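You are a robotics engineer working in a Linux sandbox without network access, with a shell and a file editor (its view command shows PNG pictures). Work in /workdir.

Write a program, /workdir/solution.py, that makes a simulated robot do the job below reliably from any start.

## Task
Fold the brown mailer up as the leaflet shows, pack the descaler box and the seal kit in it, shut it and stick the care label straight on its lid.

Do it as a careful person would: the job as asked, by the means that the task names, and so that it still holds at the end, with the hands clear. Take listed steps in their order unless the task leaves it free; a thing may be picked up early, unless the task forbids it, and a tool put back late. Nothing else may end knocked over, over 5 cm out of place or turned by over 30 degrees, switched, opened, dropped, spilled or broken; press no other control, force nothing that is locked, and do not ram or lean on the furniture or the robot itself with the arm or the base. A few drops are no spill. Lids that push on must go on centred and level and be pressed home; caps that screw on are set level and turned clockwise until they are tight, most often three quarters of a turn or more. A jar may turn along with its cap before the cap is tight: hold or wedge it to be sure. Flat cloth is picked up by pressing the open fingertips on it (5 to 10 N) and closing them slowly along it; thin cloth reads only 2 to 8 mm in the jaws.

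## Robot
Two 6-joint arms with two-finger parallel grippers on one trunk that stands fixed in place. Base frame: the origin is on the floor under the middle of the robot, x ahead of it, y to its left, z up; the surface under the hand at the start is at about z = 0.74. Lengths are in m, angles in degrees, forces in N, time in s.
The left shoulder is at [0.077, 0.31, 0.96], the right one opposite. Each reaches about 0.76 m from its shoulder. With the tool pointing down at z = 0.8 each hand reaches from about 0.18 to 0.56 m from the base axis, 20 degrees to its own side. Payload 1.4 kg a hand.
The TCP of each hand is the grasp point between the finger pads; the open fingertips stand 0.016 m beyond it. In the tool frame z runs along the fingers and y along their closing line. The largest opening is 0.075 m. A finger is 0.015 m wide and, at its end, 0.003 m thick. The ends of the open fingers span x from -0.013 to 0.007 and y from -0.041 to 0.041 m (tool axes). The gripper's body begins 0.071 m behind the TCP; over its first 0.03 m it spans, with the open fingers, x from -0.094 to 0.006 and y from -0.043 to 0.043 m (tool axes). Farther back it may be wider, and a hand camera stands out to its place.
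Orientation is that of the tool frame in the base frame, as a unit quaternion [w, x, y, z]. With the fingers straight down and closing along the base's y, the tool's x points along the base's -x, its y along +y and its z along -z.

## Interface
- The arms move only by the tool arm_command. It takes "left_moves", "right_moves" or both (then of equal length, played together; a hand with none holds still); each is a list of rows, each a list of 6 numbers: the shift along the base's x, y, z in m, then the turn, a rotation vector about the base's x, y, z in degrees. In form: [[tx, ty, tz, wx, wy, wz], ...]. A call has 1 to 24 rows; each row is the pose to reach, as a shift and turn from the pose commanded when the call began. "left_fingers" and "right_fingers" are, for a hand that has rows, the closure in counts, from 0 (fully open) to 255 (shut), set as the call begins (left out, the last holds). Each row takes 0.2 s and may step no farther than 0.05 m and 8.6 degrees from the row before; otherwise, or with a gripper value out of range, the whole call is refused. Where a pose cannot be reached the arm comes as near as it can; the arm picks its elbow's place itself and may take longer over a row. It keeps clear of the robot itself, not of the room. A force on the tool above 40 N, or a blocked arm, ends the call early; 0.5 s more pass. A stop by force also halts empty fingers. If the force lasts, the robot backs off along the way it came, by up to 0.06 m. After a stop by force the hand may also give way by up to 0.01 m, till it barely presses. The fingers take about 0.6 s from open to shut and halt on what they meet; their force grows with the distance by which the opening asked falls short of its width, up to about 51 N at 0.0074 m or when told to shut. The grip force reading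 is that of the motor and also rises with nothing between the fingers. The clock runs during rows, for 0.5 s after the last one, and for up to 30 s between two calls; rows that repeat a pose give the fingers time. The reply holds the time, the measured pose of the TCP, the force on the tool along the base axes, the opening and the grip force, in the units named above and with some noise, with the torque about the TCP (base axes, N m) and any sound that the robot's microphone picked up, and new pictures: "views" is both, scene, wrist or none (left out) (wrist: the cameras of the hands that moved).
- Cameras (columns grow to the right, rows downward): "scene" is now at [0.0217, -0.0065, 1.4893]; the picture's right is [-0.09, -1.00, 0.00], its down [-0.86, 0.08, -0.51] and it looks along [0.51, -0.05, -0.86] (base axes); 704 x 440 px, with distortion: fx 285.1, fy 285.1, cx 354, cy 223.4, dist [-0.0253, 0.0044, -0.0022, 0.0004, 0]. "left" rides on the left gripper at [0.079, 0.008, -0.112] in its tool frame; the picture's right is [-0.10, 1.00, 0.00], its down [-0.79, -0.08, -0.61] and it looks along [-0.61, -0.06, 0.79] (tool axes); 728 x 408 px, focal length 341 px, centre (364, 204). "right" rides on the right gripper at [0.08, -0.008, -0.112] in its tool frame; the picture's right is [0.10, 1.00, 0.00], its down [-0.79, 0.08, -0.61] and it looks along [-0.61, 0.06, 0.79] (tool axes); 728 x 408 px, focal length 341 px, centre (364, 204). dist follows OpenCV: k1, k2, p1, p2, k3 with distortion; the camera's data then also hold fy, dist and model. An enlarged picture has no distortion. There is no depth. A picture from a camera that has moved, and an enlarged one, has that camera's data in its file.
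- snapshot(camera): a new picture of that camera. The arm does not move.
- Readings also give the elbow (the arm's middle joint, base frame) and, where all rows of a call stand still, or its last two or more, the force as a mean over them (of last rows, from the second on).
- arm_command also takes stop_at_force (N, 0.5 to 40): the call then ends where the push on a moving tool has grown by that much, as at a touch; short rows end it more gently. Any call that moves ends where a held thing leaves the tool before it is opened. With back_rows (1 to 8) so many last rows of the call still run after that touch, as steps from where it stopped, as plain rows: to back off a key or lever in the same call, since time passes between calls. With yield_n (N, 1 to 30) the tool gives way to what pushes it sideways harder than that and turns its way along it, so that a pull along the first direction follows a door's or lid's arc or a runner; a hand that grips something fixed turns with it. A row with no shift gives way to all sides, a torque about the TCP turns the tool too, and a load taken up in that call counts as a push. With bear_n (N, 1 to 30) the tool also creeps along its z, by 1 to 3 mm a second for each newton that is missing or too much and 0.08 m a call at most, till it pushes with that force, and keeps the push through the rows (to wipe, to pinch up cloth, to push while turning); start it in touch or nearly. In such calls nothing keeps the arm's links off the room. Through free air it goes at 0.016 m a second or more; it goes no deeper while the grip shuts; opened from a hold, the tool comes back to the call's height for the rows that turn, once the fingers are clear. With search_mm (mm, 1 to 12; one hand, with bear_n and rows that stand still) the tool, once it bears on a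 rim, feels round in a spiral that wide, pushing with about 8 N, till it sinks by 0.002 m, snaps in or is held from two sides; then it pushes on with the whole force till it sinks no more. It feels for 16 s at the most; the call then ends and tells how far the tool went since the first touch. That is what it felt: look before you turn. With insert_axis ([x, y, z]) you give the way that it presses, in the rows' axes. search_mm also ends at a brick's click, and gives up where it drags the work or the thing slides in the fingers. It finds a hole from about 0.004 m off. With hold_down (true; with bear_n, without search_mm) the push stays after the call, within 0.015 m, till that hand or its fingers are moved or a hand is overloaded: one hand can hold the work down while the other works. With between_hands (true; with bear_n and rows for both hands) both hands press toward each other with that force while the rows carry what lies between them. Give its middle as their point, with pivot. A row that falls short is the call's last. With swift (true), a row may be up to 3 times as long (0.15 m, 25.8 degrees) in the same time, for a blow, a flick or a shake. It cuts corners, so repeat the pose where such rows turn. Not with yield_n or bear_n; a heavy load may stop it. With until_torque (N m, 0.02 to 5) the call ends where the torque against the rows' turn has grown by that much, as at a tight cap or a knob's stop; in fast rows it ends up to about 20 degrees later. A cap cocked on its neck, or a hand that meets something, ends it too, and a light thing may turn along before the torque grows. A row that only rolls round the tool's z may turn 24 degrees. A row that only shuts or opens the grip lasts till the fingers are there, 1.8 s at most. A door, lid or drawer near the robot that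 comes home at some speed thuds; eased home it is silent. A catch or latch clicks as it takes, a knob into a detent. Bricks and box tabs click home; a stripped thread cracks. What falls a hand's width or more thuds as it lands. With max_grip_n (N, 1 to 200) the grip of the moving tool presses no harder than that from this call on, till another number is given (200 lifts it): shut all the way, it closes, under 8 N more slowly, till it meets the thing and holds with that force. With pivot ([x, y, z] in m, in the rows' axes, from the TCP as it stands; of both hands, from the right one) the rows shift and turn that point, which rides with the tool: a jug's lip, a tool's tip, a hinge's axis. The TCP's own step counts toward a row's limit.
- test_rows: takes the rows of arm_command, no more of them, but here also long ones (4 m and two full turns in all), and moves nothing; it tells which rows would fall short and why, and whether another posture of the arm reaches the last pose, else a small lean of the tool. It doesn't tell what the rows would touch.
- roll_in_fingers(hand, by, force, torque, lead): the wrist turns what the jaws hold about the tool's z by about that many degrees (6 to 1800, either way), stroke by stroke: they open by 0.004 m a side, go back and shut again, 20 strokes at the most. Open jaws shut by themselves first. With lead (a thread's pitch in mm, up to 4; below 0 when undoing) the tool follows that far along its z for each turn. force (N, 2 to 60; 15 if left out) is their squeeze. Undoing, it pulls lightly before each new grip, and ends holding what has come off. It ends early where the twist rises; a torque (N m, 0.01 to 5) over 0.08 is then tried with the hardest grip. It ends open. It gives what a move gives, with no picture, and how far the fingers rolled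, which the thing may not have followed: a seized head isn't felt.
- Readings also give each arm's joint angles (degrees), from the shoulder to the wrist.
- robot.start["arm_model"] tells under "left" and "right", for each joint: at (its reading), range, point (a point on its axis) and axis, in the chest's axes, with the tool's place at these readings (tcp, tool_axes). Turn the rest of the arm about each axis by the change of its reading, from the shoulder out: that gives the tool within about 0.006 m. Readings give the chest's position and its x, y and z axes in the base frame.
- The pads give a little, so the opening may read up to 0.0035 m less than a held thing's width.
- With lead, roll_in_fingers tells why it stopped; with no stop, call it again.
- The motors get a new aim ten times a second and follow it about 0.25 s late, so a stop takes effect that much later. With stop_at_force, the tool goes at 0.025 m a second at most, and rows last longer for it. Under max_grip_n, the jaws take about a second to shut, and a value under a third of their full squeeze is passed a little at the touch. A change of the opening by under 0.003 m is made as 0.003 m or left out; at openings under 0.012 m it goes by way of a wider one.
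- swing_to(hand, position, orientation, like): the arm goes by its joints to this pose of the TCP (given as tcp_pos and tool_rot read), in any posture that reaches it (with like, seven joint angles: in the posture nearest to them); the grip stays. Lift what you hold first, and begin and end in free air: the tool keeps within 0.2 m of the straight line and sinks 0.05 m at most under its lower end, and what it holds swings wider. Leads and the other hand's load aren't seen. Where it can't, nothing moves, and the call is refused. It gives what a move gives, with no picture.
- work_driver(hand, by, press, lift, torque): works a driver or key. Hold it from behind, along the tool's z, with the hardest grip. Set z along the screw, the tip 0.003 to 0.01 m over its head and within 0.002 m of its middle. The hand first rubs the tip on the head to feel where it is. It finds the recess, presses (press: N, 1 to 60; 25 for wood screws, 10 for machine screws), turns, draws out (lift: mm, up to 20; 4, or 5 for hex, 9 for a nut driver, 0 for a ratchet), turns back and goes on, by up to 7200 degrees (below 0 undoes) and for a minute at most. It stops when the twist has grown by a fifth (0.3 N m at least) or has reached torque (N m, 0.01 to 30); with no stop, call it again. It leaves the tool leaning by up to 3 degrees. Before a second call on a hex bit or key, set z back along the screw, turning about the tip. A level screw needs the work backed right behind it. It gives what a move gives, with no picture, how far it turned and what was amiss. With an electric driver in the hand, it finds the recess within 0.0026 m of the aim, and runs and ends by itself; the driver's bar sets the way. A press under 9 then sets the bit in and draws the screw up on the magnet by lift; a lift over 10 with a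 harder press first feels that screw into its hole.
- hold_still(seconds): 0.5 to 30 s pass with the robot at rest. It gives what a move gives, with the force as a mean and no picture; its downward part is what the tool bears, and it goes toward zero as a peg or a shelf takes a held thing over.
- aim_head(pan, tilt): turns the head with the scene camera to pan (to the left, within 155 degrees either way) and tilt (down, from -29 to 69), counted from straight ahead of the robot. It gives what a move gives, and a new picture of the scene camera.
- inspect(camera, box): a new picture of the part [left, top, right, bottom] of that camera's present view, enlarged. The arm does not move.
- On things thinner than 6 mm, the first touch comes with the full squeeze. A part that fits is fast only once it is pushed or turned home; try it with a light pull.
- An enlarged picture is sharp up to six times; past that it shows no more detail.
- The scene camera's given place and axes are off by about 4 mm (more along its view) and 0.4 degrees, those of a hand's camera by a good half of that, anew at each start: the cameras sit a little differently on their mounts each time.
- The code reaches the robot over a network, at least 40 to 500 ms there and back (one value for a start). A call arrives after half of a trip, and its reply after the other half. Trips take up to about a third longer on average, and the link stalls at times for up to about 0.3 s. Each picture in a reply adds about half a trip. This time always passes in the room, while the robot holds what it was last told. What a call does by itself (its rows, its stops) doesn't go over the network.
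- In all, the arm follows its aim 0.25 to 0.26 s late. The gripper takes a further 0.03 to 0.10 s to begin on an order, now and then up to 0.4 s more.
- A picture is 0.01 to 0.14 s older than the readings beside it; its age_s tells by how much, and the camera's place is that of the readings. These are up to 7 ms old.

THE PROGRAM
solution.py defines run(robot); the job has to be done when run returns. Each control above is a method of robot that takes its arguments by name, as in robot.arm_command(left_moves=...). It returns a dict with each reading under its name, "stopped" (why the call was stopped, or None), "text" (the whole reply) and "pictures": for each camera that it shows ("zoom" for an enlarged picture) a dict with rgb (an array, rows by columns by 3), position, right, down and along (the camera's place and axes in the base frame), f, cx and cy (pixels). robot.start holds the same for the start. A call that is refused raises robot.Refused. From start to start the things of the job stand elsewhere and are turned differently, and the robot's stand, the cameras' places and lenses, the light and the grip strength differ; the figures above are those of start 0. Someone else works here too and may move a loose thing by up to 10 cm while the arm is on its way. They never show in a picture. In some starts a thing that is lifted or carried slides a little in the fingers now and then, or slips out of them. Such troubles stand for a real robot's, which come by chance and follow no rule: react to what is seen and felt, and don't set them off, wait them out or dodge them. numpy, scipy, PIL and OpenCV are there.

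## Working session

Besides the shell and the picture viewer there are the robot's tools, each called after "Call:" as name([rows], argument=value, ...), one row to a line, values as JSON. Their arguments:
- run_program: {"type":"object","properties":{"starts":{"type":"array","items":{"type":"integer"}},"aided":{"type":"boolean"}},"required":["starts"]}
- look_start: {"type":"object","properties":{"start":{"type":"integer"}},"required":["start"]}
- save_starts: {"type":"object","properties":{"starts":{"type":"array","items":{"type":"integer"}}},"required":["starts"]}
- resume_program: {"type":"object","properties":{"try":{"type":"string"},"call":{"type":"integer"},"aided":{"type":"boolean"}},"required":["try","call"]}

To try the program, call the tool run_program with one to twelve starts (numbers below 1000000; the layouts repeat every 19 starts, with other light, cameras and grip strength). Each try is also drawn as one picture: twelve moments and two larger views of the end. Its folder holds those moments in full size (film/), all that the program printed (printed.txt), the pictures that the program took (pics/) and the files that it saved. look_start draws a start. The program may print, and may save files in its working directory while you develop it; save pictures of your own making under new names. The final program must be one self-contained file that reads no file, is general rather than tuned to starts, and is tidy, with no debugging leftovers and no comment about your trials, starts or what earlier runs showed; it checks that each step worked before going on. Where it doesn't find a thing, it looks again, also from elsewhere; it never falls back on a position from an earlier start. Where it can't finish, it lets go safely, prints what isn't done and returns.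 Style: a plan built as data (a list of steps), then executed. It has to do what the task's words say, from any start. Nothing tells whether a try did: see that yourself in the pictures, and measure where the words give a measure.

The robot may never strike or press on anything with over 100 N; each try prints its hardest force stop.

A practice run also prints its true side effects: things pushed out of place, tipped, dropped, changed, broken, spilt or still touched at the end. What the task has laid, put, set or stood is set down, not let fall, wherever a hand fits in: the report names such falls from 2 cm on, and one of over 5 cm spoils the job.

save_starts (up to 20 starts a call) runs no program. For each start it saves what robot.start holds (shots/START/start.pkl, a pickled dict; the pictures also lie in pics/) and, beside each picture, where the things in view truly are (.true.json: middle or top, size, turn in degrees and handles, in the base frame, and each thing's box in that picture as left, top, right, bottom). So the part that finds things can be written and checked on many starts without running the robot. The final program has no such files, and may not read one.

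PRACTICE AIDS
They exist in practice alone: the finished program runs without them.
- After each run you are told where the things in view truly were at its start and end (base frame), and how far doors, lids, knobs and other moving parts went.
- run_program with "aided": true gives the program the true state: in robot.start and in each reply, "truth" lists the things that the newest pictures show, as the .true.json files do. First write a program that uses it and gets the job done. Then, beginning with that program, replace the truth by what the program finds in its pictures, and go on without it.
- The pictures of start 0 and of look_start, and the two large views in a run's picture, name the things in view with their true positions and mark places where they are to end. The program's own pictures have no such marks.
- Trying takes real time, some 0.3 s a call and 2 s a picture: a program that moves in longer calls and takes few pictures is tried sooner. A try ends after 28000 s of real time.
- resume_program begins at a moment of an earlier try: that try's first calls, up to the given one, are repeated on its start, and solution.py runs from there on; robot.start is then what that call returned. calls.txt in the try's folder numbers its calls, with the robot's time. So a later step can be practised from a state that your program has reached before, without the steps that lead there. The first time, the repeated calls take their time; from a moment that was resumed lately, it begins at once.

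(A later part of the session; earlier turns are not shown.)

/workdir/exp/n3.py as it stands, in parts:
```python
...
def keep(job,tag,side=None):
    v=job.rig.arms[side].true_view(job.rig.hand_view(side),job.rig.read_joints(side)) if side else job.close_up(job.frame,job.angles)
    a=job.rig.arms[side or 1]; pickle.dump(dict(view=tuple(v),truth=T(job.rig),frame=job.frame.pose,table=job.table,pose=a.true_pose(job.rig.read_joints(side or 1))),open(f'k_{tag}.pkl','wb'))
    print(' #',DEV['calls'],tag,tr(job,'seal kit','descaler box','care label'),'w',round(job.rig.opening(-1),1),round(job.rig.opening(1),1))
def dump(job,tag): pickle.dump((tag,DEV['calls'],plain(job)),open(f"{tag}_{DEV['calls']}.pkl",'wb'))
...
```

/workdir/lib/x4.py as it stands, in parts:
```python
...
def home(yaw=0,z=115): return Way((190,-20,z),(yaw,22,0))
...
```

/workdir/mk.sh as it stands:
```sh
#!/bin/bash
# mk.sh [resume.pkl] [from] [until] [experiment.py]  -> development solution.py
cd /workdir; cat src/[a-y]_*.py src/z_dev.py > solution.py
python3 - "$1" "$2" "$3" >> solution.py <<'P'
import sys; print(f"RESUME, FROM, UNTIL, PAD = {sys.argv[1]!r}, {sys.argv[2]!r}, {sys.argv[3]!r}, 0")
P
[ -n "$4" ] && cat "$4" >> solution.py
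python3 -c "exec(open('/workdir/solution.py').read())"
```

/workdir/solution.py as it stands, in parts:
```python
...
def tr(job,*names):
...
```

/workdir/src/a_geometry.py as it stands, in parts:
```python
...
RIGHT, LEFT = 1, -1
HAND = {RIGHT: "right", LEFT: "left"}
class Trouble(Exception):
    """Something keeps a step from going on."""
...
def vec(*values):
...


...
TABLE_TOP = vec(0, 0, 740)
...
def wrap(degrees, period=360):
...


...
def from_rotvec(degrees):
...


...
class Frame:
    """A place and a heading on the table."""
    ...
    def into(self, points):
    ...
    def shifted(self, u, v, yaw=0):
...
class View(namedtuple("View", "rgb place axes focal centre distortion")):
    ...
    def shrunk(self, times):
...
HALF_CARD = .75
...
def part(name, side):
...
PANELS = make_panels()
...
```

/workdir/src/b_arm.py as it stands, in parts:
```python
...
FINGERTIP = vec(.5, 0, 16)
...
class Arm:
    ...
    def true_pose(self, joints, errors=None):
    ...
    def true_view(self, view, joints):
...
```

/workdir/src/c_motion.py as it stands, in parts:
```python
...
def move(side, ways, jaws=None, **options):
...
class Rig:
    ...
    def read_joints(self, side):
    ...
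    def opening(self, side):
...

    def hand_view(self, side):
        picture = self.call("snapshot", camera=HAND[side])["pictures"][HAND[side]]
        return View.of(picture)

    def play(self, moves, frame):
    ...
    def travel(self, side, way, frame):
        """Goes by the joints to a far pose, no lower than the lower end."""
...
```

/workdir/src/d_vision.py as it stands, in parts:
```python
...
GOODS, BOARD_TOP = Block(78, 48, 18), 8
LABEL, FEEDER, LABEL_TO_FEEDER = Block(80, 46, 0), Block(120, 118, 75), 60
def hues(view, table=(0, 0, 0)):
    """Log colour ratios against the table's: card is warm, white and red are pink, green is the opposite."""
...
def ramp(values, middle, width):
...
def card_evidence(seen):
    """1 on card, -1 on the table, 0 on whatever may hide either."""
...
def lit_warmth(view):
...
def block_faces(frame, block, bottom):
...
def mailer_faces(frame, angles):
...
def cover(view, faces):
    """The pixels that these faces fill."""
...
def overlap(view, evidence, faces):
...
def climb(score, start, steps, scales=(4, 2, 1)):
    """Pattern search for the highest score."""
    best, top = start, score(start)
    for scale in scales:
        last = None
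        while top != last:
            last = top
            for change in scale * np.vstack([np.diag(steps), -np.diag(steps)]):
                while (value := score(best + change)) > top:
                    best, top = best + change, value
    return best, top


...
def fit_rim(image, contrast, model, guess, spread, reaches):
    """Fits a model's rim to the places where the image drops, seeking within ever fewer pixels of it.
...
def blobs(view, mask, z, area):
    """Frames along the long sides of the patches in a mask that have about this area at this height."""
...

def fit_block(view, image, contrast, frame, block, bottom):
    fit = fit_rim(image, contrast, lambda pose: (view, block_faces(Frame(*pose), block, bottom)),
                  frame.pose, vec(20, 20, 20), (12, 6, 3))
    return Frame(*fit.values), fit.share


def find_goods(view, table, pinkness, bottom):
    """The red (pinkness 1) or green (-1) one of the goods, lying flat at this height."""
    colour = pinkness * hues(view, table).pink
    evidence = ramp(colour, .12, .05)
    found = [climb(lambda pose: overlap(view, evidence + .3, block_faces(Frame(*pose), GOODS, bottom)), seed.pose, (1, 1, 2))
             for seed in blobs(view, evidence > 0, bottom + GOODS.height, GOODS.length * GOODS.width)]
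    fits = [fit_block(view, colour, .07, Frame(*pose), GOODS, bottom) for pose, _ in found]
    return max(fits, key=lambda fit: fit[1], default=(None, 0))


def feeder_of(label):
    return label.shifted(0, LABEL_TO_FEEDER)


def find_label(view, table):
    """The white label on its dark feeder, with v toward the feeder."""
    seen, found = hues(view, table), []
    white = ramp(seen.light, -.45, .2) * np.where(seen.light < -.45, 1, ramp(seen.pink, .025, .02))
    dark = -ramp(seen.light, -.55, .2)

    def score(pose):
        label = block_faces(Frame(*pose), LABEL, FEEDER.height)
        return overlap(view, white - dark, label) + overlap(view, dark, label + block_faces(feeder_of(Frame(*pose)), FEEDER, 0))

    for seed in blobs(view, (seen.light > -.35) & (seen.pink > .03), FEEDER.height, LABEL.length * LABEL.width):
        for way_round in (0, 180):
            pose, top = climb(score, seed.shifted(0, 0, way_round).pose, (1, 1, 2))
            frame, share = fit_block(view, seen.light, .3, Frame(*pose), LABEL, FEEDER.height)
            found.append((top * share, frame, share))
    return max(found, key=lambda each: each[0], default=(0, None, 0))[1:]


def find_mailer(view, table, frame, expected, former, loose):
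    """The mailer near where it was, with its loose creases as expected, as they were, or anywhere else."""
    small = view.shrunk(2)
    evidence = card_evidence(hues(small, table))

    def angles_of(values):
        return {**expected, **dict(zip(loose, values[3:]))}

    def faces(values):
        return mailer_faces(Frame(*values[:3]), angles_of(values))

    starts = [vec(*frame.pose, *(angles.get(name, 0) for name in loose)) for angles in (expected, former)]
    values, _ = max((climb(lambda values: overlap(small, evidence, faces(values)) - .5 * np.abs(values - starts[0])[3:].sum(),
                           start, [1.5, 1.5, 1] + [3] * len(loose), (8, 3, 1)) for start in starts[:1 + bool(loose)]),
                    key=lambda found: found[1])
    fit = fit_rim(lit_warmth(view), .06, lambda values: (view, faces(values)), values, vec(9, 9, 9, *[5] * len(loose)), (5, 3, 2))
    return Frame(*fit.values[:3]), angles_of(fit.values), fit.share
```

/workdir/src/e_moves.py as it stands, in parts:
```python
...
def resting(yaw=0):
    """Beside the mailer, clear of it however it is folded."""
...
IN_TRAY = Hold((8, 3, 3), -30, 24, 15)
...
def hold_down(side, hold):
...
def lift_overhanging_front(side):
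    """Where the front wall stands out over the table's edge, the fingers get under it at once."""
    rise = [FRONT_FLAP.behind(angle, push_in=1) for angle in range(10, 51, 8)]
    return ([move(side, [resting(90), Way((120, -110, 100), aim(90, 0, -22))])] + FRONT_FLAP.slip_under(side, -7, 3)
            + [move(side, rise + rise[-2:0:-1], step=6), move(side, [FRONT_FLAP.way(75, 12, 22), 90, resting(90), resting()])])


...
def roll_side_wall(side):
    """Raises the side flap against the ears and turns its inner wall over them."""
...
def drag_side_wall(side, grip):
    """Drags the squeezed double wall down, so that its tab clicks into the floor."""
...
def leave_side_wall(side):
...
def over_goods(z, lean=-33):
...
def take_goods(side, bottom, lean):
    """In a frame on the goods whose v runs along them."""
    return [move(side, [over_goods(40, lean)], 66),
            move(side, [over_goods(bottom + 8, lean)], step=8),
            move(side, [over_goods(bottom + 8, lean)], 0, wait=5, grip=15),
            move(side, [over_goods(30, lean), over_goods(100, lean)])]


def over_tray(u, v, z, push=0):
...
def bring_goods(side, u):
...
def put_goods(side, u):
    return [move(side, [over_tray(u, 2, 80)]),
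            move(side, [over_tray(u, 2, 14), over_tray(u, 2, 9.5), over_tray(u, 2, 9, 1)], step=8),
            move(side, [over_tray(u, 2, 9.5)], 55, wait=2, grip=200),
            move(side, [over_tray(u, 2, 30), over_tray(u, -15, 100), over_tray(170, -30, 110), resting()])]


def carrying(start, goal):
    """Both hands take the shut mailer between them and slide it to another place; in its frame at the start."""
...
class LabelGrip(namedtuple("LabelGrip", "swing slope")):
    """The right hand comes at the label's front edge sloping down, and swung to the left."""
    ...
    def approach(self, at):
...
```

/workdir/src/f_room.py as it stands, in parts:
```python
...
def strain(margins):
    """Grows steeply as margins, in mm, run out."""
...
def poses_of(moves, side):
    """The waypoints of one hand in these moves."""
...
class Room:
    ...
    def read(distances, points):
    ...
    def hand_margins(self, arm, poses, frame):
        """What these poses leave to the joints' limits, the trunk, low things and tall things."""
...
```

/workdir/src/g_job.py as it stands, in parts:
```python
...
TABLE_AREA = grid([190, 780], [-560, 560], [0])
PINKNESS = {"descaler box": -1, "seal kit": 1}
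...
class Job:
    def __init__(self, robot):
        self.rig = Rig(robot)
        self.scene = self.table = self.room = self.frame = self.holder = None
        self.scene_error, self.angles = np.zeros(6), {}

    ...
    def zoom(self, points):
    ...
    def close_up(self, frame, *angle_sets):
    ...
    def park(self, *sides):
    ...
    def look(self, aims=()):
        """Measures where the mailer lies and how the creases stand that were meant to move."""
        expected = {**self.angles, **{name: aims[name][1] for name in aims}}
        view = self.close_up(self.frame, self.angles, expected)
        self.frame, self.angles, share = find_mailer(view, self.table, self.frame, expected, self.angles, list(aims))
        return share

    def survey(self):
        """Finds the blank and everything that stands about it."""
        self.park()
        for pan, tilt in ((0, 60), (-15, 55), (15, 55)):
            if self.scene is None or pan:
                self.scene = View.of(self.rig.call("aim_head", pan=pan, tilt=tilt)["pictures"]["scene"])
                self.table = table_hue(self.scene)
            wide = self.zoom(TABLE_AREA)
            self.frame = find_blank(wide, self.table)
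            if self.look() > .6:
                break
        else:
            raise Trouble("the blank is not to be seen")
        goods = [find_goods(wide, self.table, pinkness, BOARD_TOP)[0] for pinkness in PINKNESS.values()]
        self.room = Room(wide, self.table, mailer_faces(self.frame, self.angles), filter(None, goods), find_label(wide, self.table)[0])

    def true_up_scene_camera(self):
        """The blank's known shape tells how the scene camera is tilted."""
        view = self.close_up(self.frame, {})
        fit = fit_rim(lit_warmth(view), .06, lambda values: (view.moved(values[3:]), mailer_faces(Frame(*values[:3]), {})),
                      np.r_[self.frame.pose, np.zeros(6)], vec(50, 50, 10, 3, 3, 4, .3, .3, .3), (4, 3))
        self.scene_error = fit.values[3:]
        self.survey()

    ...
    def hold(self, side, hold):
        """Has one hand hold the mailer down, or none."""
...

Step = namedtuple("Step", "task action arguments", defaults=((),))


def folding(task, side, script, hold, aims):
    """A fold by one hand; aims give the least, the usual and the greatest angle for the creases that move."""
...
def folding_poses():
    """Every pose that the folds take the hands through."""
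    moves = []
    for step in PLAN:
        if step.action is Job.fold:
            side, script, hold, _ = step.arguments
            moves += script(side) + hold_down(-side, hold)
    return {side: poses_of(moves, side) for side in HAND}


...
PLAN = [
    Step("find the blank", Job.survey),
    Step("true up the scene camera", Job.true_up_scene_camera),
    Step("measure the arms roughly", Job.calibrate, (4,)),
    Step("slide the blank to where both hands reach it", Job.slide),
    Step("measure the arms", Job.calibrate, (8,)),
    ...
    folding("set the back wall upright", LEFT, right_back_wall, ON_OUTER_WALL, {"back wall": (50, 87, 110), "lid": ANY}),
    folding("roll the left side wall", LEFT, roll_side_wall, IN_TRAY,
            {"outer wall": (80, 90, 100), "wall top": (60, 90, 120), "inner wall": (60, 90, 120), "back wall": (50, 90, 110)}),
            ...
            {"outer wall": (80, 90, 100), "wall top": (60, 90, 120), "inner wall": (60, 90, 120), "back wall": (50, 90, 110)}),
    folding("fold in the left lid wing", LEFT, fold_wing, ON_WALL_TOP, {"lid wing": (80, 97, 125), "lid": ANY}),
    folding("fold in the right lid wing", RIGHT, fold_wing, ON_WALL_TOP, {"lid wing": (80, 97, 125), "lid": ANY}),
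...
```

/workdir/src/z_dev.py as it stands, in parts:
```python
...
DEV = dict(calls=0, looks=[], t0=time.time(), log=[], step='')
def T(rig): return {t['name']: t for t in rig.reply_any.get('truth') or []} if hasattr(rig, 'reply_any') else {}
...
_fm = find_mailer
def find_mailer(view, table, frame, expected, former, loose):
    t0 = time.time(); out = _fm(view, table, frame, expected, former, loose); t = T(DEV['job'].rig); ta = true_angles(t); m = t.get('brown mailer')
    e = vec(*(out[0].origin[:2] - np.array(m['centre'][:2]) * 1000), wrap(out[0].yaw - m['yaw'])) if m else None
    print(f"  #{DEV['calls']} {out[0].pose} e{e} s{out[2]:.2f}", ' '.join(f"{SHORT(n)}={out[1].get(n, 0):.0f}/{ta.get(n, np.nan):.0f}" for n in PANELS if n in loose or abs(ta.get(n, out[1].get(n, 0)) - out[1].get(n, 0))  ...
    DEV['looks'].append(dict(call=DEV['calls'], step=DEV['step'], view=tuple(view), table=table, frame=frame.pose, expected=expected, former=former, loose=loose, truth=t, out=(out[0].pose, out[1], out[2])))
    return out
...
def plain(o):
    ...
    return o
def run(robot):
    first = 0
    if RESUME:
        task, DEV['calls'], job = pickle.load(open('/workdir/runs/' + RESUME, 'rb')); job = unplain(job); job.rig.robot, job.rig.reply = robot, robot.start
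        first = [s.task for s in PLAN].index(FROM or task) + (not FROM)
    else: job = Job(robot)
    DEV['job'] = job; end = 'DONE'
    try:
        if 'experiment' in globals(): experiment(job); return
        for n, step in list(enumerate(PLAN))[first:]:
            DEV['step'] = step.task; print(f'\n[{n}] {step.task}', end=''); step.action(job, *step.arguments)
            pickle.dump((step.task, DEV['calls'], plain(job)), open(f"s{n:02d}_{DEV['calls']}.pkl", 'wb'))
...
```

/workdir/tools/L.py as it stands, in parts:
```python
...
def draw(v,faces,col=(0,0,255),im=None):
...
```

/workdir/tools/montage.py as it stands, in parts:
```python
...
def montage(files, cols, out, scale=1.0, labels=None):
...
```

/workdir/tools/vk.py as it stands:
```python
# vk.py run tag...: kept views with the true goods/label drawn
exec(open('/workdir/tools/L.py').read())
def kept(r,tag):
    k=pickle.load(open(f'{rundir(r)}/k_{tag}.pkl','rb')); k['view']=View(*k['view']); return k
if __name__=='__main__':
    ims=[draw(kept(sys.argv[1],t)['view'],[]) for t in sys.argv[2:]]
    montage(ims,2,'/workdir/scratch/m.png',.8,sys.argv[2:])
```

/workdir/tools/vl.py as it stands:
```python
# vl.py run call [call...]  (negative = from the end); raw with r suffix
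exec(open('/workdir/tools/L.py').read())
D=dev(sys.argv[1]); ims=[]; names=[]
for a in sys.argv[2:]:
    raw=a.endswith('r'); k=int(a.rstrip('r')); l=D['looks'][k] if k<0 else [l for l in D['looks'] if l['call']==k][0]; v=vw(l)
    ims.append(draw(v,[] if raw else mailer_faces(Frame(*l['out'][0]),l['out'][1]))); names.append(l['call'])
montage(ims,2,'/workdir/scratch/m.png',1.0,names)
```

View /workdir/scratch/m.png

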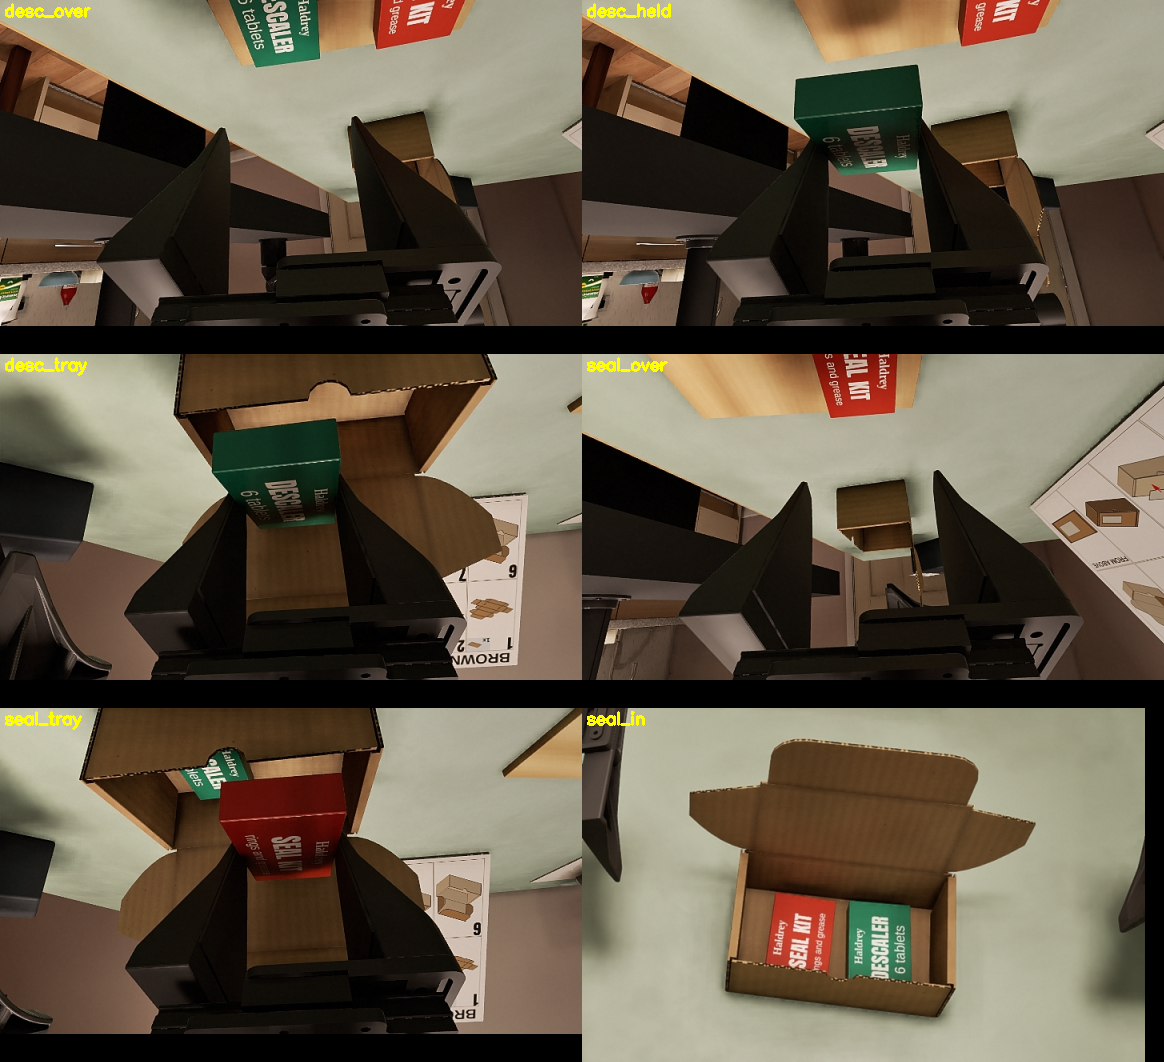

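```bash
cd /workdir
python3 - <<'E'
p='/workdir/src/d_vision.py'; s=open(p).read()
a=s.index("def fit_block("); b=s.index("def feeder_of(")
s=s[:a]+'''def fit_block(view, image, contrast, frame, block, bottom):
    fit = fit_rim(image, contrast, lambda pose: (view, block_faces(Frame(*pose), block, bottom)),
                  frame.pose, vec(20, 20, 20), (12, 6, 3))
    return Frame(*fit.values), fit.share


def refit_block(view, image, contrast, frame, block, bottom, tipping=.3):
    """Where a block that is close before a hand camera truly is: its frame, its bottom and the share of its rim seen."""
    def model(values):
        middle = vec(*values[:2], values[3] + block.height / 2)
        return view, [middle + (face - middle) @ from_rotvec((*values[4:], 0)).T
                      for face in block_faces(Frame(*values[:3]), block, values[3])]

    fit = fit_rim(image, contrast, model, vec(*frame.pose, bottom, 0, 0), vec(15, 15, 10, 6, tipping, tipping), (40, 25, 12, 6, 3))
    return Frame(*fit.values[:3]), fit.values[3], fit.share


def find_goods(view, table, pinkness, bottom, hidden=0):
    """The red (pinkness 1) or green (-1) one of the goods, lying flat at this height."""
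    colour = np.where(hidden, np.nan, pinkness * hues(view, table).pink)
    evidence = np.nan_to_num(ramp(colour, .12, .05) + .3)
    found = [climb(lambda pose: overlap(view, evidence, block_faces(Frame(*pose), GOODS, bottom)), seed.pose, (1, 1, 2))
             for seed in blobs(view, evidence > .3, bottom + GOODS.height, GOODS.length * GOODS.width)]
    fits = [fit_block(view, colour, .07, Frame(*pose), GOODS, bottom) for pose, _ in found]
    return max(fits, key=lambda fit: fit[1], default=(None, 0))


'''+s[b:]
open(p,'w').write(s)
E
cat > scratch/t_goods.py <<'E'
exec(open('/workdir/tools/vk.py').read().split("if __name__")[0])
ims=[]
for tag,name,pk in(('desc_over','descaler box',-1),('desc_held','descaler box',-1),('desc_tray','descaler box',-1),('seal_over','seal kit',1),('seal_held','seal kit',1),('seal_tray','seal kit',1)):
    k=kept(74,tag); v=k['view']; t=k['truth'][name]; c=np.array(t['centre'])*1000-TABLE_TOP; f=Frame(*c[:2],t['yaw']); col=pk*hues(v,k['table']).pink
    for d in((0,0,0,0),(8,-6,4,5),(-10,8,-5,-6)):
        g,b,sh=refit_block(v,col,.07,Frame(*(f.pose+d[:3])),GOODS,c[2]-9+d[3],.3 if 'over' in tag else 8); print(tag,d,g.pose-f.pose,round(b-c[2]+9,1),round(sh,2),'tip',g.into(k['pose'][0]+k['pose'][1]@FINGERTIP)-b*Z)
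    ims.append(np.uint8(np.clip(col*400+128,0,255))[...,None].repeat(3,2)); draw(v,block_faces(g,GOODS,b),im=ims[-1])
k=kept(74,'seal_in'); v=k['view']; F=Frame(*k['frame']); A={'front wall':90}
hid=cover(v,[dict(zip(PANELS,mailer_faces(F,A)))['front wall']]); hid=cv2.dilate(hid,np.ones((9,9)))
for pk in(1,-1): g,sh=find_goods(v,k['table'],pk,1.5,hid); print(F.into(g.origin),g.yaw-F.yaw,sh)
montage(ims,2,'/workdir/scratch/m.png',.7)
E
python3 scratch/t_goods.py
```

```text
desc_over (0, 0, 0, 0) [-1.7 -3.7 -0.1] -3.4 0.96 tip [ 1.1  1.5 92.7]
desc_over (8, -6, 4, 5) [-1.7 -3.7 -0.1] -3.4 0.97 tip [ 1.1  1.5 92.7]
desc_over (-10, 8, -5, -6) [ 7.  20.1 -0.4] -2.2 0.75 tip [26.4  1.2 91.5]
desc_held (0, 0, 0, 0) [-2.3 -4.2  0.2] -1.3 0.82 tip [ 1.2 -1.3  6.8]
desc_held (8, -6, 4, 5) [-2.3 -4.2  0.2] -1.3 0.81 tip [ 1.2 -1.3  6.8]
desc_held (-10, 8, -5, -6) [-2.3 -4.2  0.2] -1.3 0.81 tip [ 1.2 -1.3  6.9]
desc_tray (0, 0, 0, 0) [ 4.7 -1.2  0.5] -2.5 0.76 tip [1.5 1.1 6.9]
desc_tray (8, -6, 4, 5) [ 4.6 -1.2  0.6] -2.5 0.77 tip [1.5 1.1 6.9]
desc_tray (-10, 8, -5, -6) [-1.4 -6.2 -8.9] -8.9 0.41 tip [ 6.   7.7 13.3]
seal_over (0, 0, 0, 0) [-0.8 -4.9 -0.3] -3.2 0.98 tip [ 0.2  2.3 95.2]
seal_over (8, -6, 4, 5) [-0.8 -4.8 -0.3] -3.1 0.98 tip [ 0.3  2.3 95.1]
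seal_over (-10, 8, -5, -6) [-0.8 -4.8 -0.3] -3.1 0.98 tip [ 0.3  2.2 95.1]
seal_held (0, 0, 0, 0) [-1.5 -5.8  0.1] -1.1 0.93 tip [-0.6 -1.4  9.1]
seal_held (8, -6, 4, 5) [-1.6 -5.8  0.2] -1.1 0.94 tip [-0.7 -1.3  9.2]
seal_held (-10, 8, -5, -6) [-1.5 -5.7  0.2] -1.1 0.93 tip [-0.6 -1.4  9.1]
seal_tray (0, 0, 0, 0) [ 3.9 -1.4  0.6] -3.6 0.87 tip [-1.   0.5  8.5]
seal_tray (8, -6, 4, 5) [ 4.  -1.5  0.7] -3.7 0.84 tip [-1.2  0.5  8.6]
seal_tray (-10, 8, -5, -6) [-13.    3.2   7. ] -9.1 0.47 tip [16.1 -3.4 14.1]
[-28.3  -2.4   0. ] 266.7884851474365 0.6712328767123288
[32.2  0.   0. ] 271.0056428139301 0.4484848484848485
```

View /workdir/scratch/m.png

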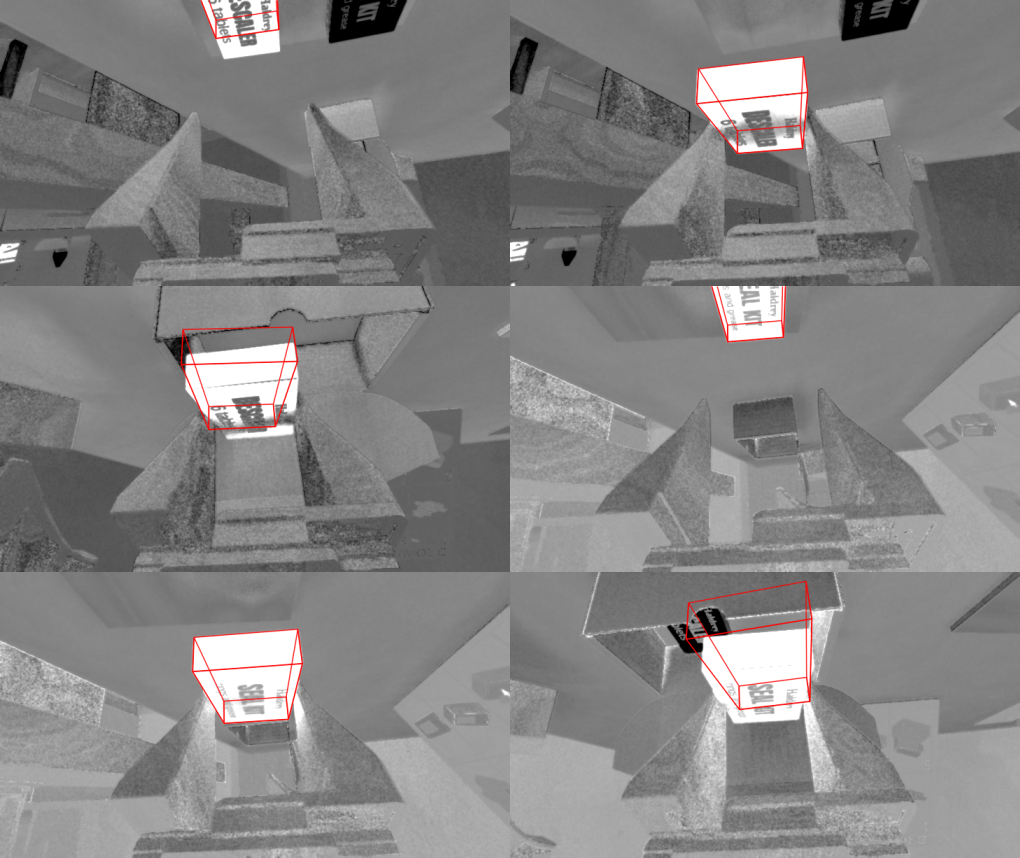

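```bash
cd /workdir && grep -h -o "#[0-9]* \[.*" runs/068_start14/printed.txt runs/069_start14/printed.txt | cut -c1-150 | awk 'NR%2==1' | head -50; grep -h "cal " runs/068_start14/printed.txt | cut -c1-200
```

```text
#5 [324.7 -81.4 -91.1] e[ 5.7  0.6 -0.1] s0.79 
#23 [320.4 -83.1 -91.1] e[ 1.4 -1.1 -0.1] s0.97 
#44 [ 366.9 -118.5  -94.9] e[ 0.9 -1.5  0.1] s0.97 
#57 [ 369.9 -121.3  -95.8] e[ 0.9 -1.3  0.2] s0.98 
#99 [ 369.9 -121.5  -95.8] e[ 0.9 -1.5  0.2] s0.98 
#113 [ 369.7 -121.4  -95.8] e[ 0.7 -1.4  0.2] s0.80 liw=-0/0
#126 [ 369.5 -121.6  -95.7] e[ 0.5 -1.6  0.3] s0.78 lwt=0/6 liw=17/10
#147 [ 371. -122.  -95.] e[ 1. -1. -0.] s0.61 fw=18/20 rwt=0/6 riw=16/8 lwt=0/6 liw=17/10
#161 [ 371.4 -122.5  -94.8] e[ 1.4 -1.5  0.2] s0.52 rwt=0/6 riw=16/7 lwt=0/6 liw=17/10
#174 [ 371.1 -122.4  -94.9] e[ 0.1 -1.4  0.1] s0.60 lid=-6/1 rlw=8/27 lwt=0/6 liw=17/10
#189 [ 371.5 -122.1  -94.8] e[ 1.5 -1.1  0.2] s0.55 bw=91/92 lid=1/nan rlw=-7/-8 rwt=0/6 riw=16/7 lbe=35/-15 lwt=0/6 liw=17/10
#210 [ 370.7 -122.1  -94.2] e[-0.3 -1.1  0.8] s0.49 fw=88/93 bw=84/85 rbe=93/nan rwt=0/6 riw=16/7 lfe=0/-20 lbe=35/-15 lwt=0/6 liw=17/10
#220 [ 371.7 -122.3  -94.6] e[ 0.7 -1.3  0.4] s0.48 rwt=0/6 riw=16/7 lwt=0/6 liw=17/10
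#237 [ 371.8 -122.4  -94.9] e[ 0.8 -1.4  0.1] s0.33 fw=84/88 rwt=0/6 riw=16/7 lfe=95/nan lwt=0/6 liw=17/10
#245 [ 372.2 -122.1  -95. ] e[ 1.2 -1.1  0. ] s0.38 fw=84/90 rfe=95/100 liw=17/10
#264 [ 370.1 -121.1  -95.5] e[-1.9 -1.1  0.5] s0.31 fw=84/90 lfe=95/89 lbe=94/89
#283 [ 371.2 -119.4  -97.2] e[-2.8  0.6 -0.2] s0.46 fw=84/89 rfe=95/90
#292 [ 371.5 -118.3  -95.9] e[-1.5 -0.3  0.1] s0.56 fw=84/90 lfe=95/90
#304 [ 371.6 -119.5  -96.5] e[-1.4 -0.5  0.5] s0.53 fw=84/90 lid=3/-2 rlw=100/102 lfe=95/90
#324 [ 370.4 -119.8  -96.7] e[-2.6  0.2  0.3] s0.47 fw=84/89 bw=86/91 lid=90/92 tf=90/88 lfe=95/90 lwt=90/96 liw=89/84
[2] measure the arms roughly cal 8.6>0.1 cal 7.5>0.1 cal 1.3>0.3 cal 1.3>0.4  #23 [320.4 -83.1 -91.1] e[ 1.4 -1.1 -0.1] s0.97 
 cal 9.2>0.1 cal 7.7>0.3 cal 2.7>0.4 cal 1.4>0.2  #35 [320.4 -83.1 -91.1] e[ 1.4 -1.1 -0.1] s0.97 
[4] measure the arms cal 0.5>0.3 cal 1.0>0.5 cal 1.2>1.0 cal 0.8>0.8 cal 2.8>1.6 cal 0.3>0.2 cal 1.2>0.9 cal 0.3>0.2  #77 [ 369.8 -121.4  -95.8] e[ 0.8 -1.4  0.2] s0.98 
 cal 1.1>0.6 cal 0.7>0.3 cal 0.4>0.2 cal 0.8>0.6 cal 1.5>0.8 cal 1.2>0.8 cal 1.3>1.0 cal 1.3>1.0  #99 [ 369.9 -121.5  -95.8] e[ 0.9 -1.5  0.2] s0.98 
```

```bash
cd /workdir && cat > scratch/t_goods.py <<'E'
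exec(open('/workdir/tools/vk.py').read().split("if __name__")[0])
for tag,name,pk in(('desc_over','descaler box',-1),('desc_held','descaler box',-1),('desc_tray','descaler box',-1),('seal_over','seal kit',1),('seal_held','seal kit',1),('seal_tray','seal kit',1)):
    k=kept(74,tag); v=k['view']; t=k['truth'][name]; c=np.array(t['centre'])*1000-TABLE_TOP; f=Frame(*c[:2],t['yaw']); col=pk*hues(v,k['table']).pink
    r=cv2.GaussianBlur(v.rgb.astype(np.float32),(0,0),.7); lin=pk*(r[...,0]-r[...,1])
    for im,ct in((col,.07),(lin,15),(np.exp(-np.abs(col)*2)*-np.sign(col)+np.sign(col),.1)):
        g,b,sh=refit_block(v,im,ct,f,GOODS,c[2]-9,.3 if 'over' in tag else 8); print(tag,g.pose-f.pose,round(b-c[2]+9,1),round(sh,2),end=' | ')
    print(t['size'])
E
python3 scratch/t_goods.py
```

```text
desc_over [-1.7 -3.7 -0.1] -3.4 0.96 | desc_over [-1.2 -2.5 -0.1] -2.2 0.98 | desc_over [-1.2 -2.8 -0.1] -2.4 0.97 | [0.078, 0.048, 0.018]
desc_held [-2.3 -4.2  0.2] -1.3 0.82 | desc_held [-2.  -3.4  0.3] -0.8 0.78 | desc_held [-2.1 -3.9  0.2] -1.1 0.81 | [0.078, 0.048, 0.018]
desc_tray [ 4.7 -1.2  0.5] -2.5 0.76 | desc_tray [ 4.2 -1.3  0.2] -2.3 0.74 | desc_tray [ 4.1 -1.   0.7] -2.2 0.77 | [0.078, 0.048, 0.018]
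seal_over [-0.8 -4.9 -0.3] -3.2 0.98 | seal_over [-0.5 -3.9 -0.3] -2.2 0.98 | seal_over [-0.4 -3.7 -0.3] -1.9 0.98 | [0.078, 0.048, 0.018]
seal_held [-1.5 -5.8  0.1] -1.1 0.93 | seal_held [-1.4 -5.3  0.1] -0.8 0.86 | seal_held [-1.3 -5.2  0.2] -0.7 0.9 | [0.078, 0.048, 0.018]
seal_tray [ 3.9 -1.4  0.6] -3.6 0.87 | seal_tray [ 3.8 -1.4  0.5] -3.4 0.76 | seal_tray [ 3.1 -1.2  0.6] -3.1 0.81 | [0.078, 0.048, 0.018]
```

```bash
cd /workdir && python3 - <<'E'
p='/workdir/src/d_vision.py'; s=open(p).read()
a=s.index("def fit_block("); b=s.index("def feeder_of(")
s=s[:a]+'''Found = namedtuple("Found", "frame bottom share")
NOT_FOUND = Found(None, 0, 0)


def fit_block(view, image, contrast, pose, block, bottom, height_doubt):
    fit = fit_rim(image, contrast, lambda values: (view, block_faces(Frame(*values[:3]), block, values[3])),
                  vec(*pose, bottom), vec(20, 20, 20, height_doubt), (12, 6, 3))
    return Found(Frame(*fit.values[:3]), fit.values[3], fit.share)


def find_goods(view, table, pinkness, bottom, height_doubt=.1, hidden=0):
    """The red (pinkness 1) or green (-1) one of the goods, lying flat at about this height."""
    colour = np.where(hidden, np.nan, pinkness * hues(view, table).pink)
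    evidence = np.nan_to_num(ramp(colour, .12, .05) + .3)
    found = [climb(lambda pose: overlap(view, evidence, block_faces(Frame(*pose), GOODS, bottom)), seed.pose, (1, 1, 2))
             for seed in blobs(view, evidence > .3, bottom + GOODS.height, GOODS.length * GOODS.width)]
    return max((fit_block(view, colour, .07, pose, GOODS, bottom, height_doubt) for pose, _ in found),
               key=lambda each: each.share, default=NOT_FOUND)


'''+s[b:]
s=s.replace('''            frame, share = fit_block(view, seen.light, .3, Frame(*pose), LABEL, FEEDER.height)
            found.append((top * share, frame, share))
    return max(found, key=lambda each: each[0], default=(0, None, 0))[1:]''','''            found.append((top, fit_block(view, seen.light, .3, pose, LABEL, FEEDER.height, .1)))
    return max(found, key=lambda each: each[0] * each[1].share, default=(0, NOT_FOUND))[1]''')
a=s.index("def find_mailer(")
s=s[:a]+'''def find_mailer(view, table, frame, expected, former, worked, locked):
    """The mailer near where it was, with the creases just worked on as expected, as they were, or anywhere else."""
    small = view.shrunk(2)
    evidence = card_evidence(hues(small, table))
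    loose = worked + [name for name in expected if name not in worked and name not in locked]

    def angles_of(values):
        return {**expected, **dict(zip(loose, values[3:]))}

    def faces(values):
        return mailer_faces(Frame(*values[:3]), angles_of(values))

    starts = [vec(*frame.pose, *(angles.get(name, 0) for name in loose)) for angles in (expected, former)]
    values, _ = max((climb(lambda values: overlap(small, evidence, faces(values)) - .5 * np.abs(values - starts[0])[3:].sum(),
                           start, [1.5, 1.5, 1] + [3 * (name in worked) for name in loose], (8, 3, 1))
                     for start in starts[:1 + bool(worked)]), key=lambda found: found[1])
    fit = fit_rim(lit_warmth(view), .06, lambda values: (view, faces(values)), values,
                  vec(9, 9, 9, *(5 if name in worked else 2 for name in loose)), (8, 5, 3, 2))
    return Frame(*fit.values[:3]), angles_of(fit.values), fit.share


'''
s=s.replace("for change in scale * np.vstack([np.diag(steps), -np.diag(steps)]):","for change in scale * np.vstack([changes, -changes]):").replace("    best, top = start, score(start)\n","    best, top, changes = start, score(start), np.diag(steps)[np.flatnonzero(steps)]\n")
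open(p,'w').write(s)

p='/workdir/src/e_moves.py'; s=open(p).read()
s=s.replace('''    return [move(side, [over_goods(40, lean)], 66),
            move(side, [over_goods(bottom + 8, lean)], step=8),''','''    return [move(side, [over_goods(45, lean)], 66),
            move(side, [over_goods(bottom + 8, lean)], step=8),''')
s=s.replace('''    return [move(side, [over_tray(u, 2, 80)]),
            move(side, [over_tray(u, 2, 14), over_tray(u, 2, 9.5), over_tray(u, 2, 9, 1)], step=8),
            move(side, [over_tray(u, 2, 9.5)], 55, wait=2, grip=200),
            move(side, [over_tray(u, 2, 30), over_tray(u, -15, 100), over_tray(170, -30, 110), resting()])]''','''    """Sets the goods down against the back wall, which leaves the tuck flap room before them."""
    return [move(side, [over_tray(u, 3, 80)]),
            move(side, [over_tray(u, 3, 14), over_tray(u, 8, 11), over_tray(u, 8, 9, 1)], step=8),
            move(side, [over_tray(u, 8, 9.5)], 55, wait=2, grip=200),
            move(side, [over_tray(u, 5, 30), over_tray(u, -15, 100), over_tray(170, -30, 110), resting()])]''')
open(p,'w').write(s)

p='/workdir/src/g_job.py'; s=open(p).read()
s=s.replace("self.scene_error, self.angles = np.zeros(6), {}","self.scene_error, self.angles, self.locked = np.zeros(6), {}, set()")
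s=s.replace("expected, self.angles, list(aims))","expected, self.angles, list(aims), self.locked)")
s=s.replace("[find_goods(wide, self.table, pinkness, BOARD_TOP)[0] for","[find_goods(wide, self.table, pinkness, BOARD_TOP).frame for").replace("find_label(wide, self.table)[0])","find_label(wide, self.table).frame)")
s=s.replace('''    def true_up_scene_camera(self):''','''    def hand_view(self, side):
        return self.rig.arms[side].true_view(self.rig.hand_view(side), self.rig.read_joints(side))

    def true_up_scene_camera(self):''')
s=s.replace('''

Step = namedtuple(''','''
    def roll(self, side):
        """Rolls a side wall over the ears until its tab is heard to click home."""
        self.hold(-side, IN_TRAY)
        clicks = self.rig.clicks
        self.rig.play(roll_side_wall(side), self.frame)
        for grip in (10, 15, 22):
            self.rig.play(drag_side_wall(side, grip), self.frame)
            if self.rig.clicks > clicks:
                break
        self.rig.play(leave_side_wall(side), self.frame)
        if self.rig.clicks == clicks:
            raise Trouble("its tab does not click into the floor")
        self.lock(["front wall", "back wall"] + [part(name, side) for name in SIDE_WALL])
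        self.look()

    def lock(self, creases):
        self.locked.update(creases)
        self.angles.update(dict.fromkeys(creases, 90))

    # Packing

    def lies_in_tray(self, name):
        """Where one of the goods lies in the tray, in the mailer's frame, if it does."""
        view = self.close_up(self.frame, self.angles)
        front_wall = dict(zip(PANELS, mailer_faces(self.frame, self.angles)))["front wall"]
        found = find_goods(view, self.table, PINKNESS[name], 2 * HALF_CARD, hidden=cv2.dilate(cover(view, [front_wall]), np.ones((7, 7))))
        return self.frame.into(found.frame.origin) if found.share > .25 else None

    def pack(self, name, u):
        self.hold(RIGHT, None)
        for _ in range(4):
            if not self.pick_up(name):
                continue
            self.rig.play(bring_goods(LEFT, u), self.frame)
            self.rig.play(put_goods(LEFT, u), self.frame)
            self.look()
            place = self.lies_in_tray(name)
            print(name, 'in tray at', place)
            if place is not None:
                return
        raise Trouble(f"the {name} could not be put into the tray")

    def pick_up(self, name):
        self.park(LEFT)
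        found = find_goods(self.zoom(TABLE_AREA), self.table, PINKNESS[name], BOARD_TOP)
        if found.share < .3:
            return False
        arm = self.rig.arms[LEFT]

        def room_for(choice):
            return strain(self.room.hand_margins(arm, poses_of(take_goods(LEFT, BOARD_TOP, choice[1]), LEFT), choice[0])[:2] + 6) + choice[1] / 50

        frame, lean = min(((found.frame.shifted(0, 0, way), lean) for way in (90, -90) for lean in (-33, -27, -21)), key=room_for)
        self.rig.travel(LEFT, over_goods(100, lean), frame)
        self.rig.play([move(LEFT, [over_goods(45, lean)], 66)], frame)
        found = find_goods(self.hand_view(LEFT), self.table, PINKNESS[name], BOARD_TOP, 6)
        print(name, lean, found.share, found.bottom, found.frame and found.frame.pose - frame.pose)
        if found.share < .4 or np.linalg.norm(found.frame.origin - frame.origin) > 25:
            return False
        frame = Frame(*found.frame.origin[:2], frame.yaw + wrap(found.frame.yaw - frame.yaw, 180))
        self.rig.play(take_goods(LEFT, BOARD_TOP * (found.bottom > 2), lean), frame)
        return self.rig.opening(LEFT) > 40


SIDE_WALL = ("front ear", "back ear", "outer wall", "wall top", "inner wall")
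Step = namedtuple(''')
a=s.index('    folding("roll the left side wall"'); b=s.index('    folding("fold in the left lid wing"')
s=s[:a]+'''    Step("roll the left side wall", Job.roll, (LEFT,)),
    Step("roll the right side wall", Job.roll, (RIGHT,)),
    Step("pack the descaler box", Job.pack, ("descaler box", -28)),
    Step("pack the seal kit", Job.pack, ("seal kit", 28)),
'''+s[b:]
s=s.replace('''    moves = []
    for step in PLAN:''','''    moves = [each for side in HAND for each in roll_side_wall(side) + hold_down(side, IN_TRAY)]
    moves += put_goods(LEFT, -28) + put_goods(LEFT, 28)
    for step in PLAN:''')
open(p,'w').write(s)

p='/workdir/src/z_dev.py'; s=open(p).read()
s=s.replace("def find_mailer(view, table, frame, expected, former, loose):","def find_mailer(view, table, frame, expected, former, loose, locked):").replace("_fm(view, table, frame, expected, former, loose)","_fm(view, table, frame, expected, former, loose, locked)").replace("loose=loose,","loose=loose, locked=set(locked),")
s=s.replace("    else: job = Job(robot)\n","        job.__dict__ = {**Job(robot).__dict__, **job.__dict__}\n    else: job = Job(robot)\n")
s=s.replace("def run(robot):",'''def tr(job, *names):
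    t = T(job.rig); return ' '.join(f"{n[:4]} {job.frame.into(np.array(t[n]['centre']) * 1000 - TABLE_TOP).round()} y{wrap(t[n]['yaw'] - job.frame.yaw):.0f} t{t[n]['tilt']}" for n in names or ('seal kit', 'descaler box', 'care label') if n in t)
def keep(job, tag, side=None, names=()):
    v = job.hand_view(side) if side else job.close_up(job.frame, job.angles); a = job.rig.arms[side or 1]
    pickle.dump(dict(view=tuple(v), truth=T(job.rig), frame=job.frame.pose, table=job.table, pose=a.true_pose(job.rig.read_joints(side or 1))), open(f'k_{tag}.pkl', 'wb'))
    print(' #', DEV['calls'], tag, tr(job, *names), 'w', round(job.rig.opening(-1), 1), round(job.rig.opening(1), 1))
def dump(job, tag): pickle.dump((DEV['step'], DEV['calls'], plain(job)), open(f"{tag}_{DEV['calls']}.pkl", 'wb'))
def steps(job, first, last):
    for s in PLAN[[first in s.task for s in PLAN].index(True):[last in s.task for s in PLAN].index(True) + 1]:
        DEV['step'] = s.task; print(s.task); s.action(job, *s.arguments)
def run(robot):''')
open(p,'w').write(s)
E
cat > exp/n3.py <<'E'
def experiment(job):
    job.lock(["front wall","back wall"]+[part(n,s) for n in SIDE_WALL for s in HAND]); job.look()
    steps(job,'pack the desc','pack the seal'); print(tr(job)); dump(job,'packed')
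    steps(job,'fold in the left lid','shut the lid'); job.hold(LEFT,None); dump(job,'shut')
    rig=job.rig; goal=Frame(415,-100,-65); rig.play(carrying(job.frame,goal),job.frame); job.frame=goal; job.park(); job.look(); dump(job,'carried')
    lab=find_label(job.zoom(TABLE_AREA),job.table); print('label',lab.frame.pose,lab.share); G=LabelGrip(0,36); at=75*Z
    rig.travel(RIGHT,G.approach(at)[0].ways[RIGHT][0],lab.frame); rig.play(G.approach(at),lab.frame); keep(job,'lab_near',RIGHT,['care label']); dump(job,'near')
E
./mk.sh 069_start14/s20_280.pkl "pack the descaler box" "" exp/n3.py
```

```text
(no output)
```

Call:
resume_program(try="069_start14", call=280, aided=true)

```text
start 14: the program ran to its end; ended at 724 s after 8 calls; force stops 0; side effects: none; picture: runs/075_start14/film.png
truly, at the start (base frame, m): brown mailer middle [0.319, -0.082, 0.741], turned -91.0 degrees; descaler box middle [0.352, 0.183, 0.757], turned -109.0 degrees; brown mailer inside top [0.323, -0.082, 0.742], turned -91.0 degrees; seal kit middle [0.433, 0.159, 0.757], turned -104.0 degrees; care label middle [0.389, -0.513, 0.815], turned -55.0 degrees; brown mailer right inner wall middle [0.316, -0.253, 0.741], turned to -0.0 degrees (shut 90.0, open 0.0); brown mailer right wall top middle [0.316, -0.223, 0.741], turned to -0.0 degrees (shut 90.0, open 0.0); brown mailer right outer wall middle [0.317, -0.192, 0.741], turned to -0.0 degrees (shut 90.0, open 0.0); brown mailer right front ear middle [0.244, -0.178, 0.741], turned to -0.0 degrees (shut 90.0, open 0.0); brown mailer right back ear middle [0.39, -0.181, 0.741], turned to 0.0 degrees (shut 90.0, open 0.0); trim ring middle [0.481, 0.39, 0.758], turned -90.0 degrees; trim ring middle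 [0.481, 0.32, 0.758], turned -90.0 degrees; brown mailer right lid wing middle [0.467, -0.178, 0.741], turned to 0.0 degrees (shut 90.0, open 0.0); brown mailer front wall middle [0.245, -0.08, 0.741], turned to 0.0 degrees (shut 90.0, open 0.0); brown mailer back wall middle [0.394, -0.083, 0.741], turned to -0.0 degrees (shut 90.0, open 0.0); panel dial middle [0.529, 0.39, 0.756], turned -90.0 degrees
truly, at the end (base frame, m): brown mailer middle [0.373, -0.12, 0.741], turned -97.0 degrees; descaler box middle [0.352, 0.183, 0.757], turned -109.0 degrees; brown mailer inside top [0.377, -0.121, 0.742], turned -97.0 degrees; seal kit middle [0.433, 0.159, 0.757], turned -104.0 degrees; care label middle [0.389, -0.513, 0.815], turned -55.0 degrees; care set board middle [0.392, 0.171, 0.744], turned -107.0 degrees; brown mailer right lid wing middle [0.413, -0.219, 0.844], turned to -8.2 degrees (shut 90.0, open 0.0); brown mailer right wall top middle [0.364, -0.198, 0.799], turned to 89.3 degrees (shut 90.0, open 0.0); brown mailer right outer wall middle [0.363, -0.201, 0.77], turned to 89.5 degrees (shut 90.0, open 0.0); brown mailer right inner wall middle [0.364, -0.196, 0.771], turned to 90.0 degrees (shut 90.0, open 0.0); trim ring middle [0.481, 0.32, 0.758], turned -90.0 degrees; brown mailer lid middle [0.422, -0.126, 0.844], turned to -1.5 degrees (shut 90.0, open 0.0); brown mailer tuck flap middle [0.424, -0.126, 0.914], turned to 1.2 degrees (shut 90.0, open 0.0); label feeder middle [0.438, -0.478, 0.777], turned -55.0 degrees; brown mailer front wall middle [0.327, -0.115, 0.77], turned to 89.2 degrees (shut 90.0, open 0.0); panel dial middle [0.529, 0.32, 0.756], turned -90.0 degrees
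truly, parts that move: brown mailer right inner wall turns from 90 (shut) to 0 (open) degrees: -0 at the start, -0 to 90 on the way, 90 at the end; brown mailer right wall top turns from 90 (shut) to 0 (open) degrees: -0 at the start, -0 to 89.3 on the way, 89.3 at the end; brown mailer right outer wall turns from 90 (shut) to 0 (open) degrees: -0 at the start, -0 to 89.5 on the way, 89.5 at the end; brown mailer right front ear turns from 90 (shut) to 0 (open) degrees: -0 at the start, -0 to 89.4 on the way, 89.4 at the end; brown mailer right back ear turns from 90 (shut) to 0 (open) degrees: 0 at the start, 0 to 0 on the way, 0 at the end; brown mailer right lid wing turns from 90 (shut) to 0 (open) degrees: 0 at the start, -8.2 to 0 on the way, -8.2 at the end; brown mailer front wall turns from 90 (shut) to 0 (open) degrees: 0 at the start, 0 to 89.2 on the way, 89.2 at the end; brown mailer back wall turns from 90 (shut) to 0 (open) degrees: -0 at the start, -0 to 89.1 on the way, 89.1 at the end
  #281 [ 374.4 -122.   -96.1] e[ 1.4 -2.   0.9] s0.32 
pack the descaler box
  #283 [ 375.3 -120.2  -97.1] e[ 2.3 -0.2 -0.1] s0.48 
descaler box -33 0.9470899470899471 5.732356682669667 [ -1.7   0.7 -87.2]

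 TROUBLE the left hand cannot reach that far calls 288 real 9 sim 723.9 clicks 2
```

```bash
cd /workdir && sed -i 's/frame.yaw + wrap(found.frame.yaw - frame.yaw, 180))/frame.yaw + wrap(found.frame.yaw + 90 - frame.yaw, 180))/' src/g_job.py && sed -i 's/PAD = {sys.argv\[1\]!r}, {sys.argv\[2\]!r}, {sys.argv\[3\]!r}, 0/PAD = {sys.argv[1]!r}, {sys.argv[2]!r}, {sys.argv[3]!r}, {__import__("os").environ.get("PAD", 0)}/' mk.sh && ./mk.sh 069_start14/s20_280.pkl "pack the descaler box" "" exp/n3.py; tail -c 300 solution.py | head -3; python3 tools/vl.py 75 281 283
```

```text
mp(job,'carried')
    lab=find_label(job.zoom(TABLE_AREA),job.table); print('label',lab.frame.pose,lab.share); G=LabelGrip(0,36); at=75*Z
    rig.travel(RIGHT,G.approach(at)[0].ways[RIGHT][0],lab.frame); rig.play(G.approach(at),lab.frame); keep(job,'lab_near',RIGHT,['care label']); dump(job,'near')
```

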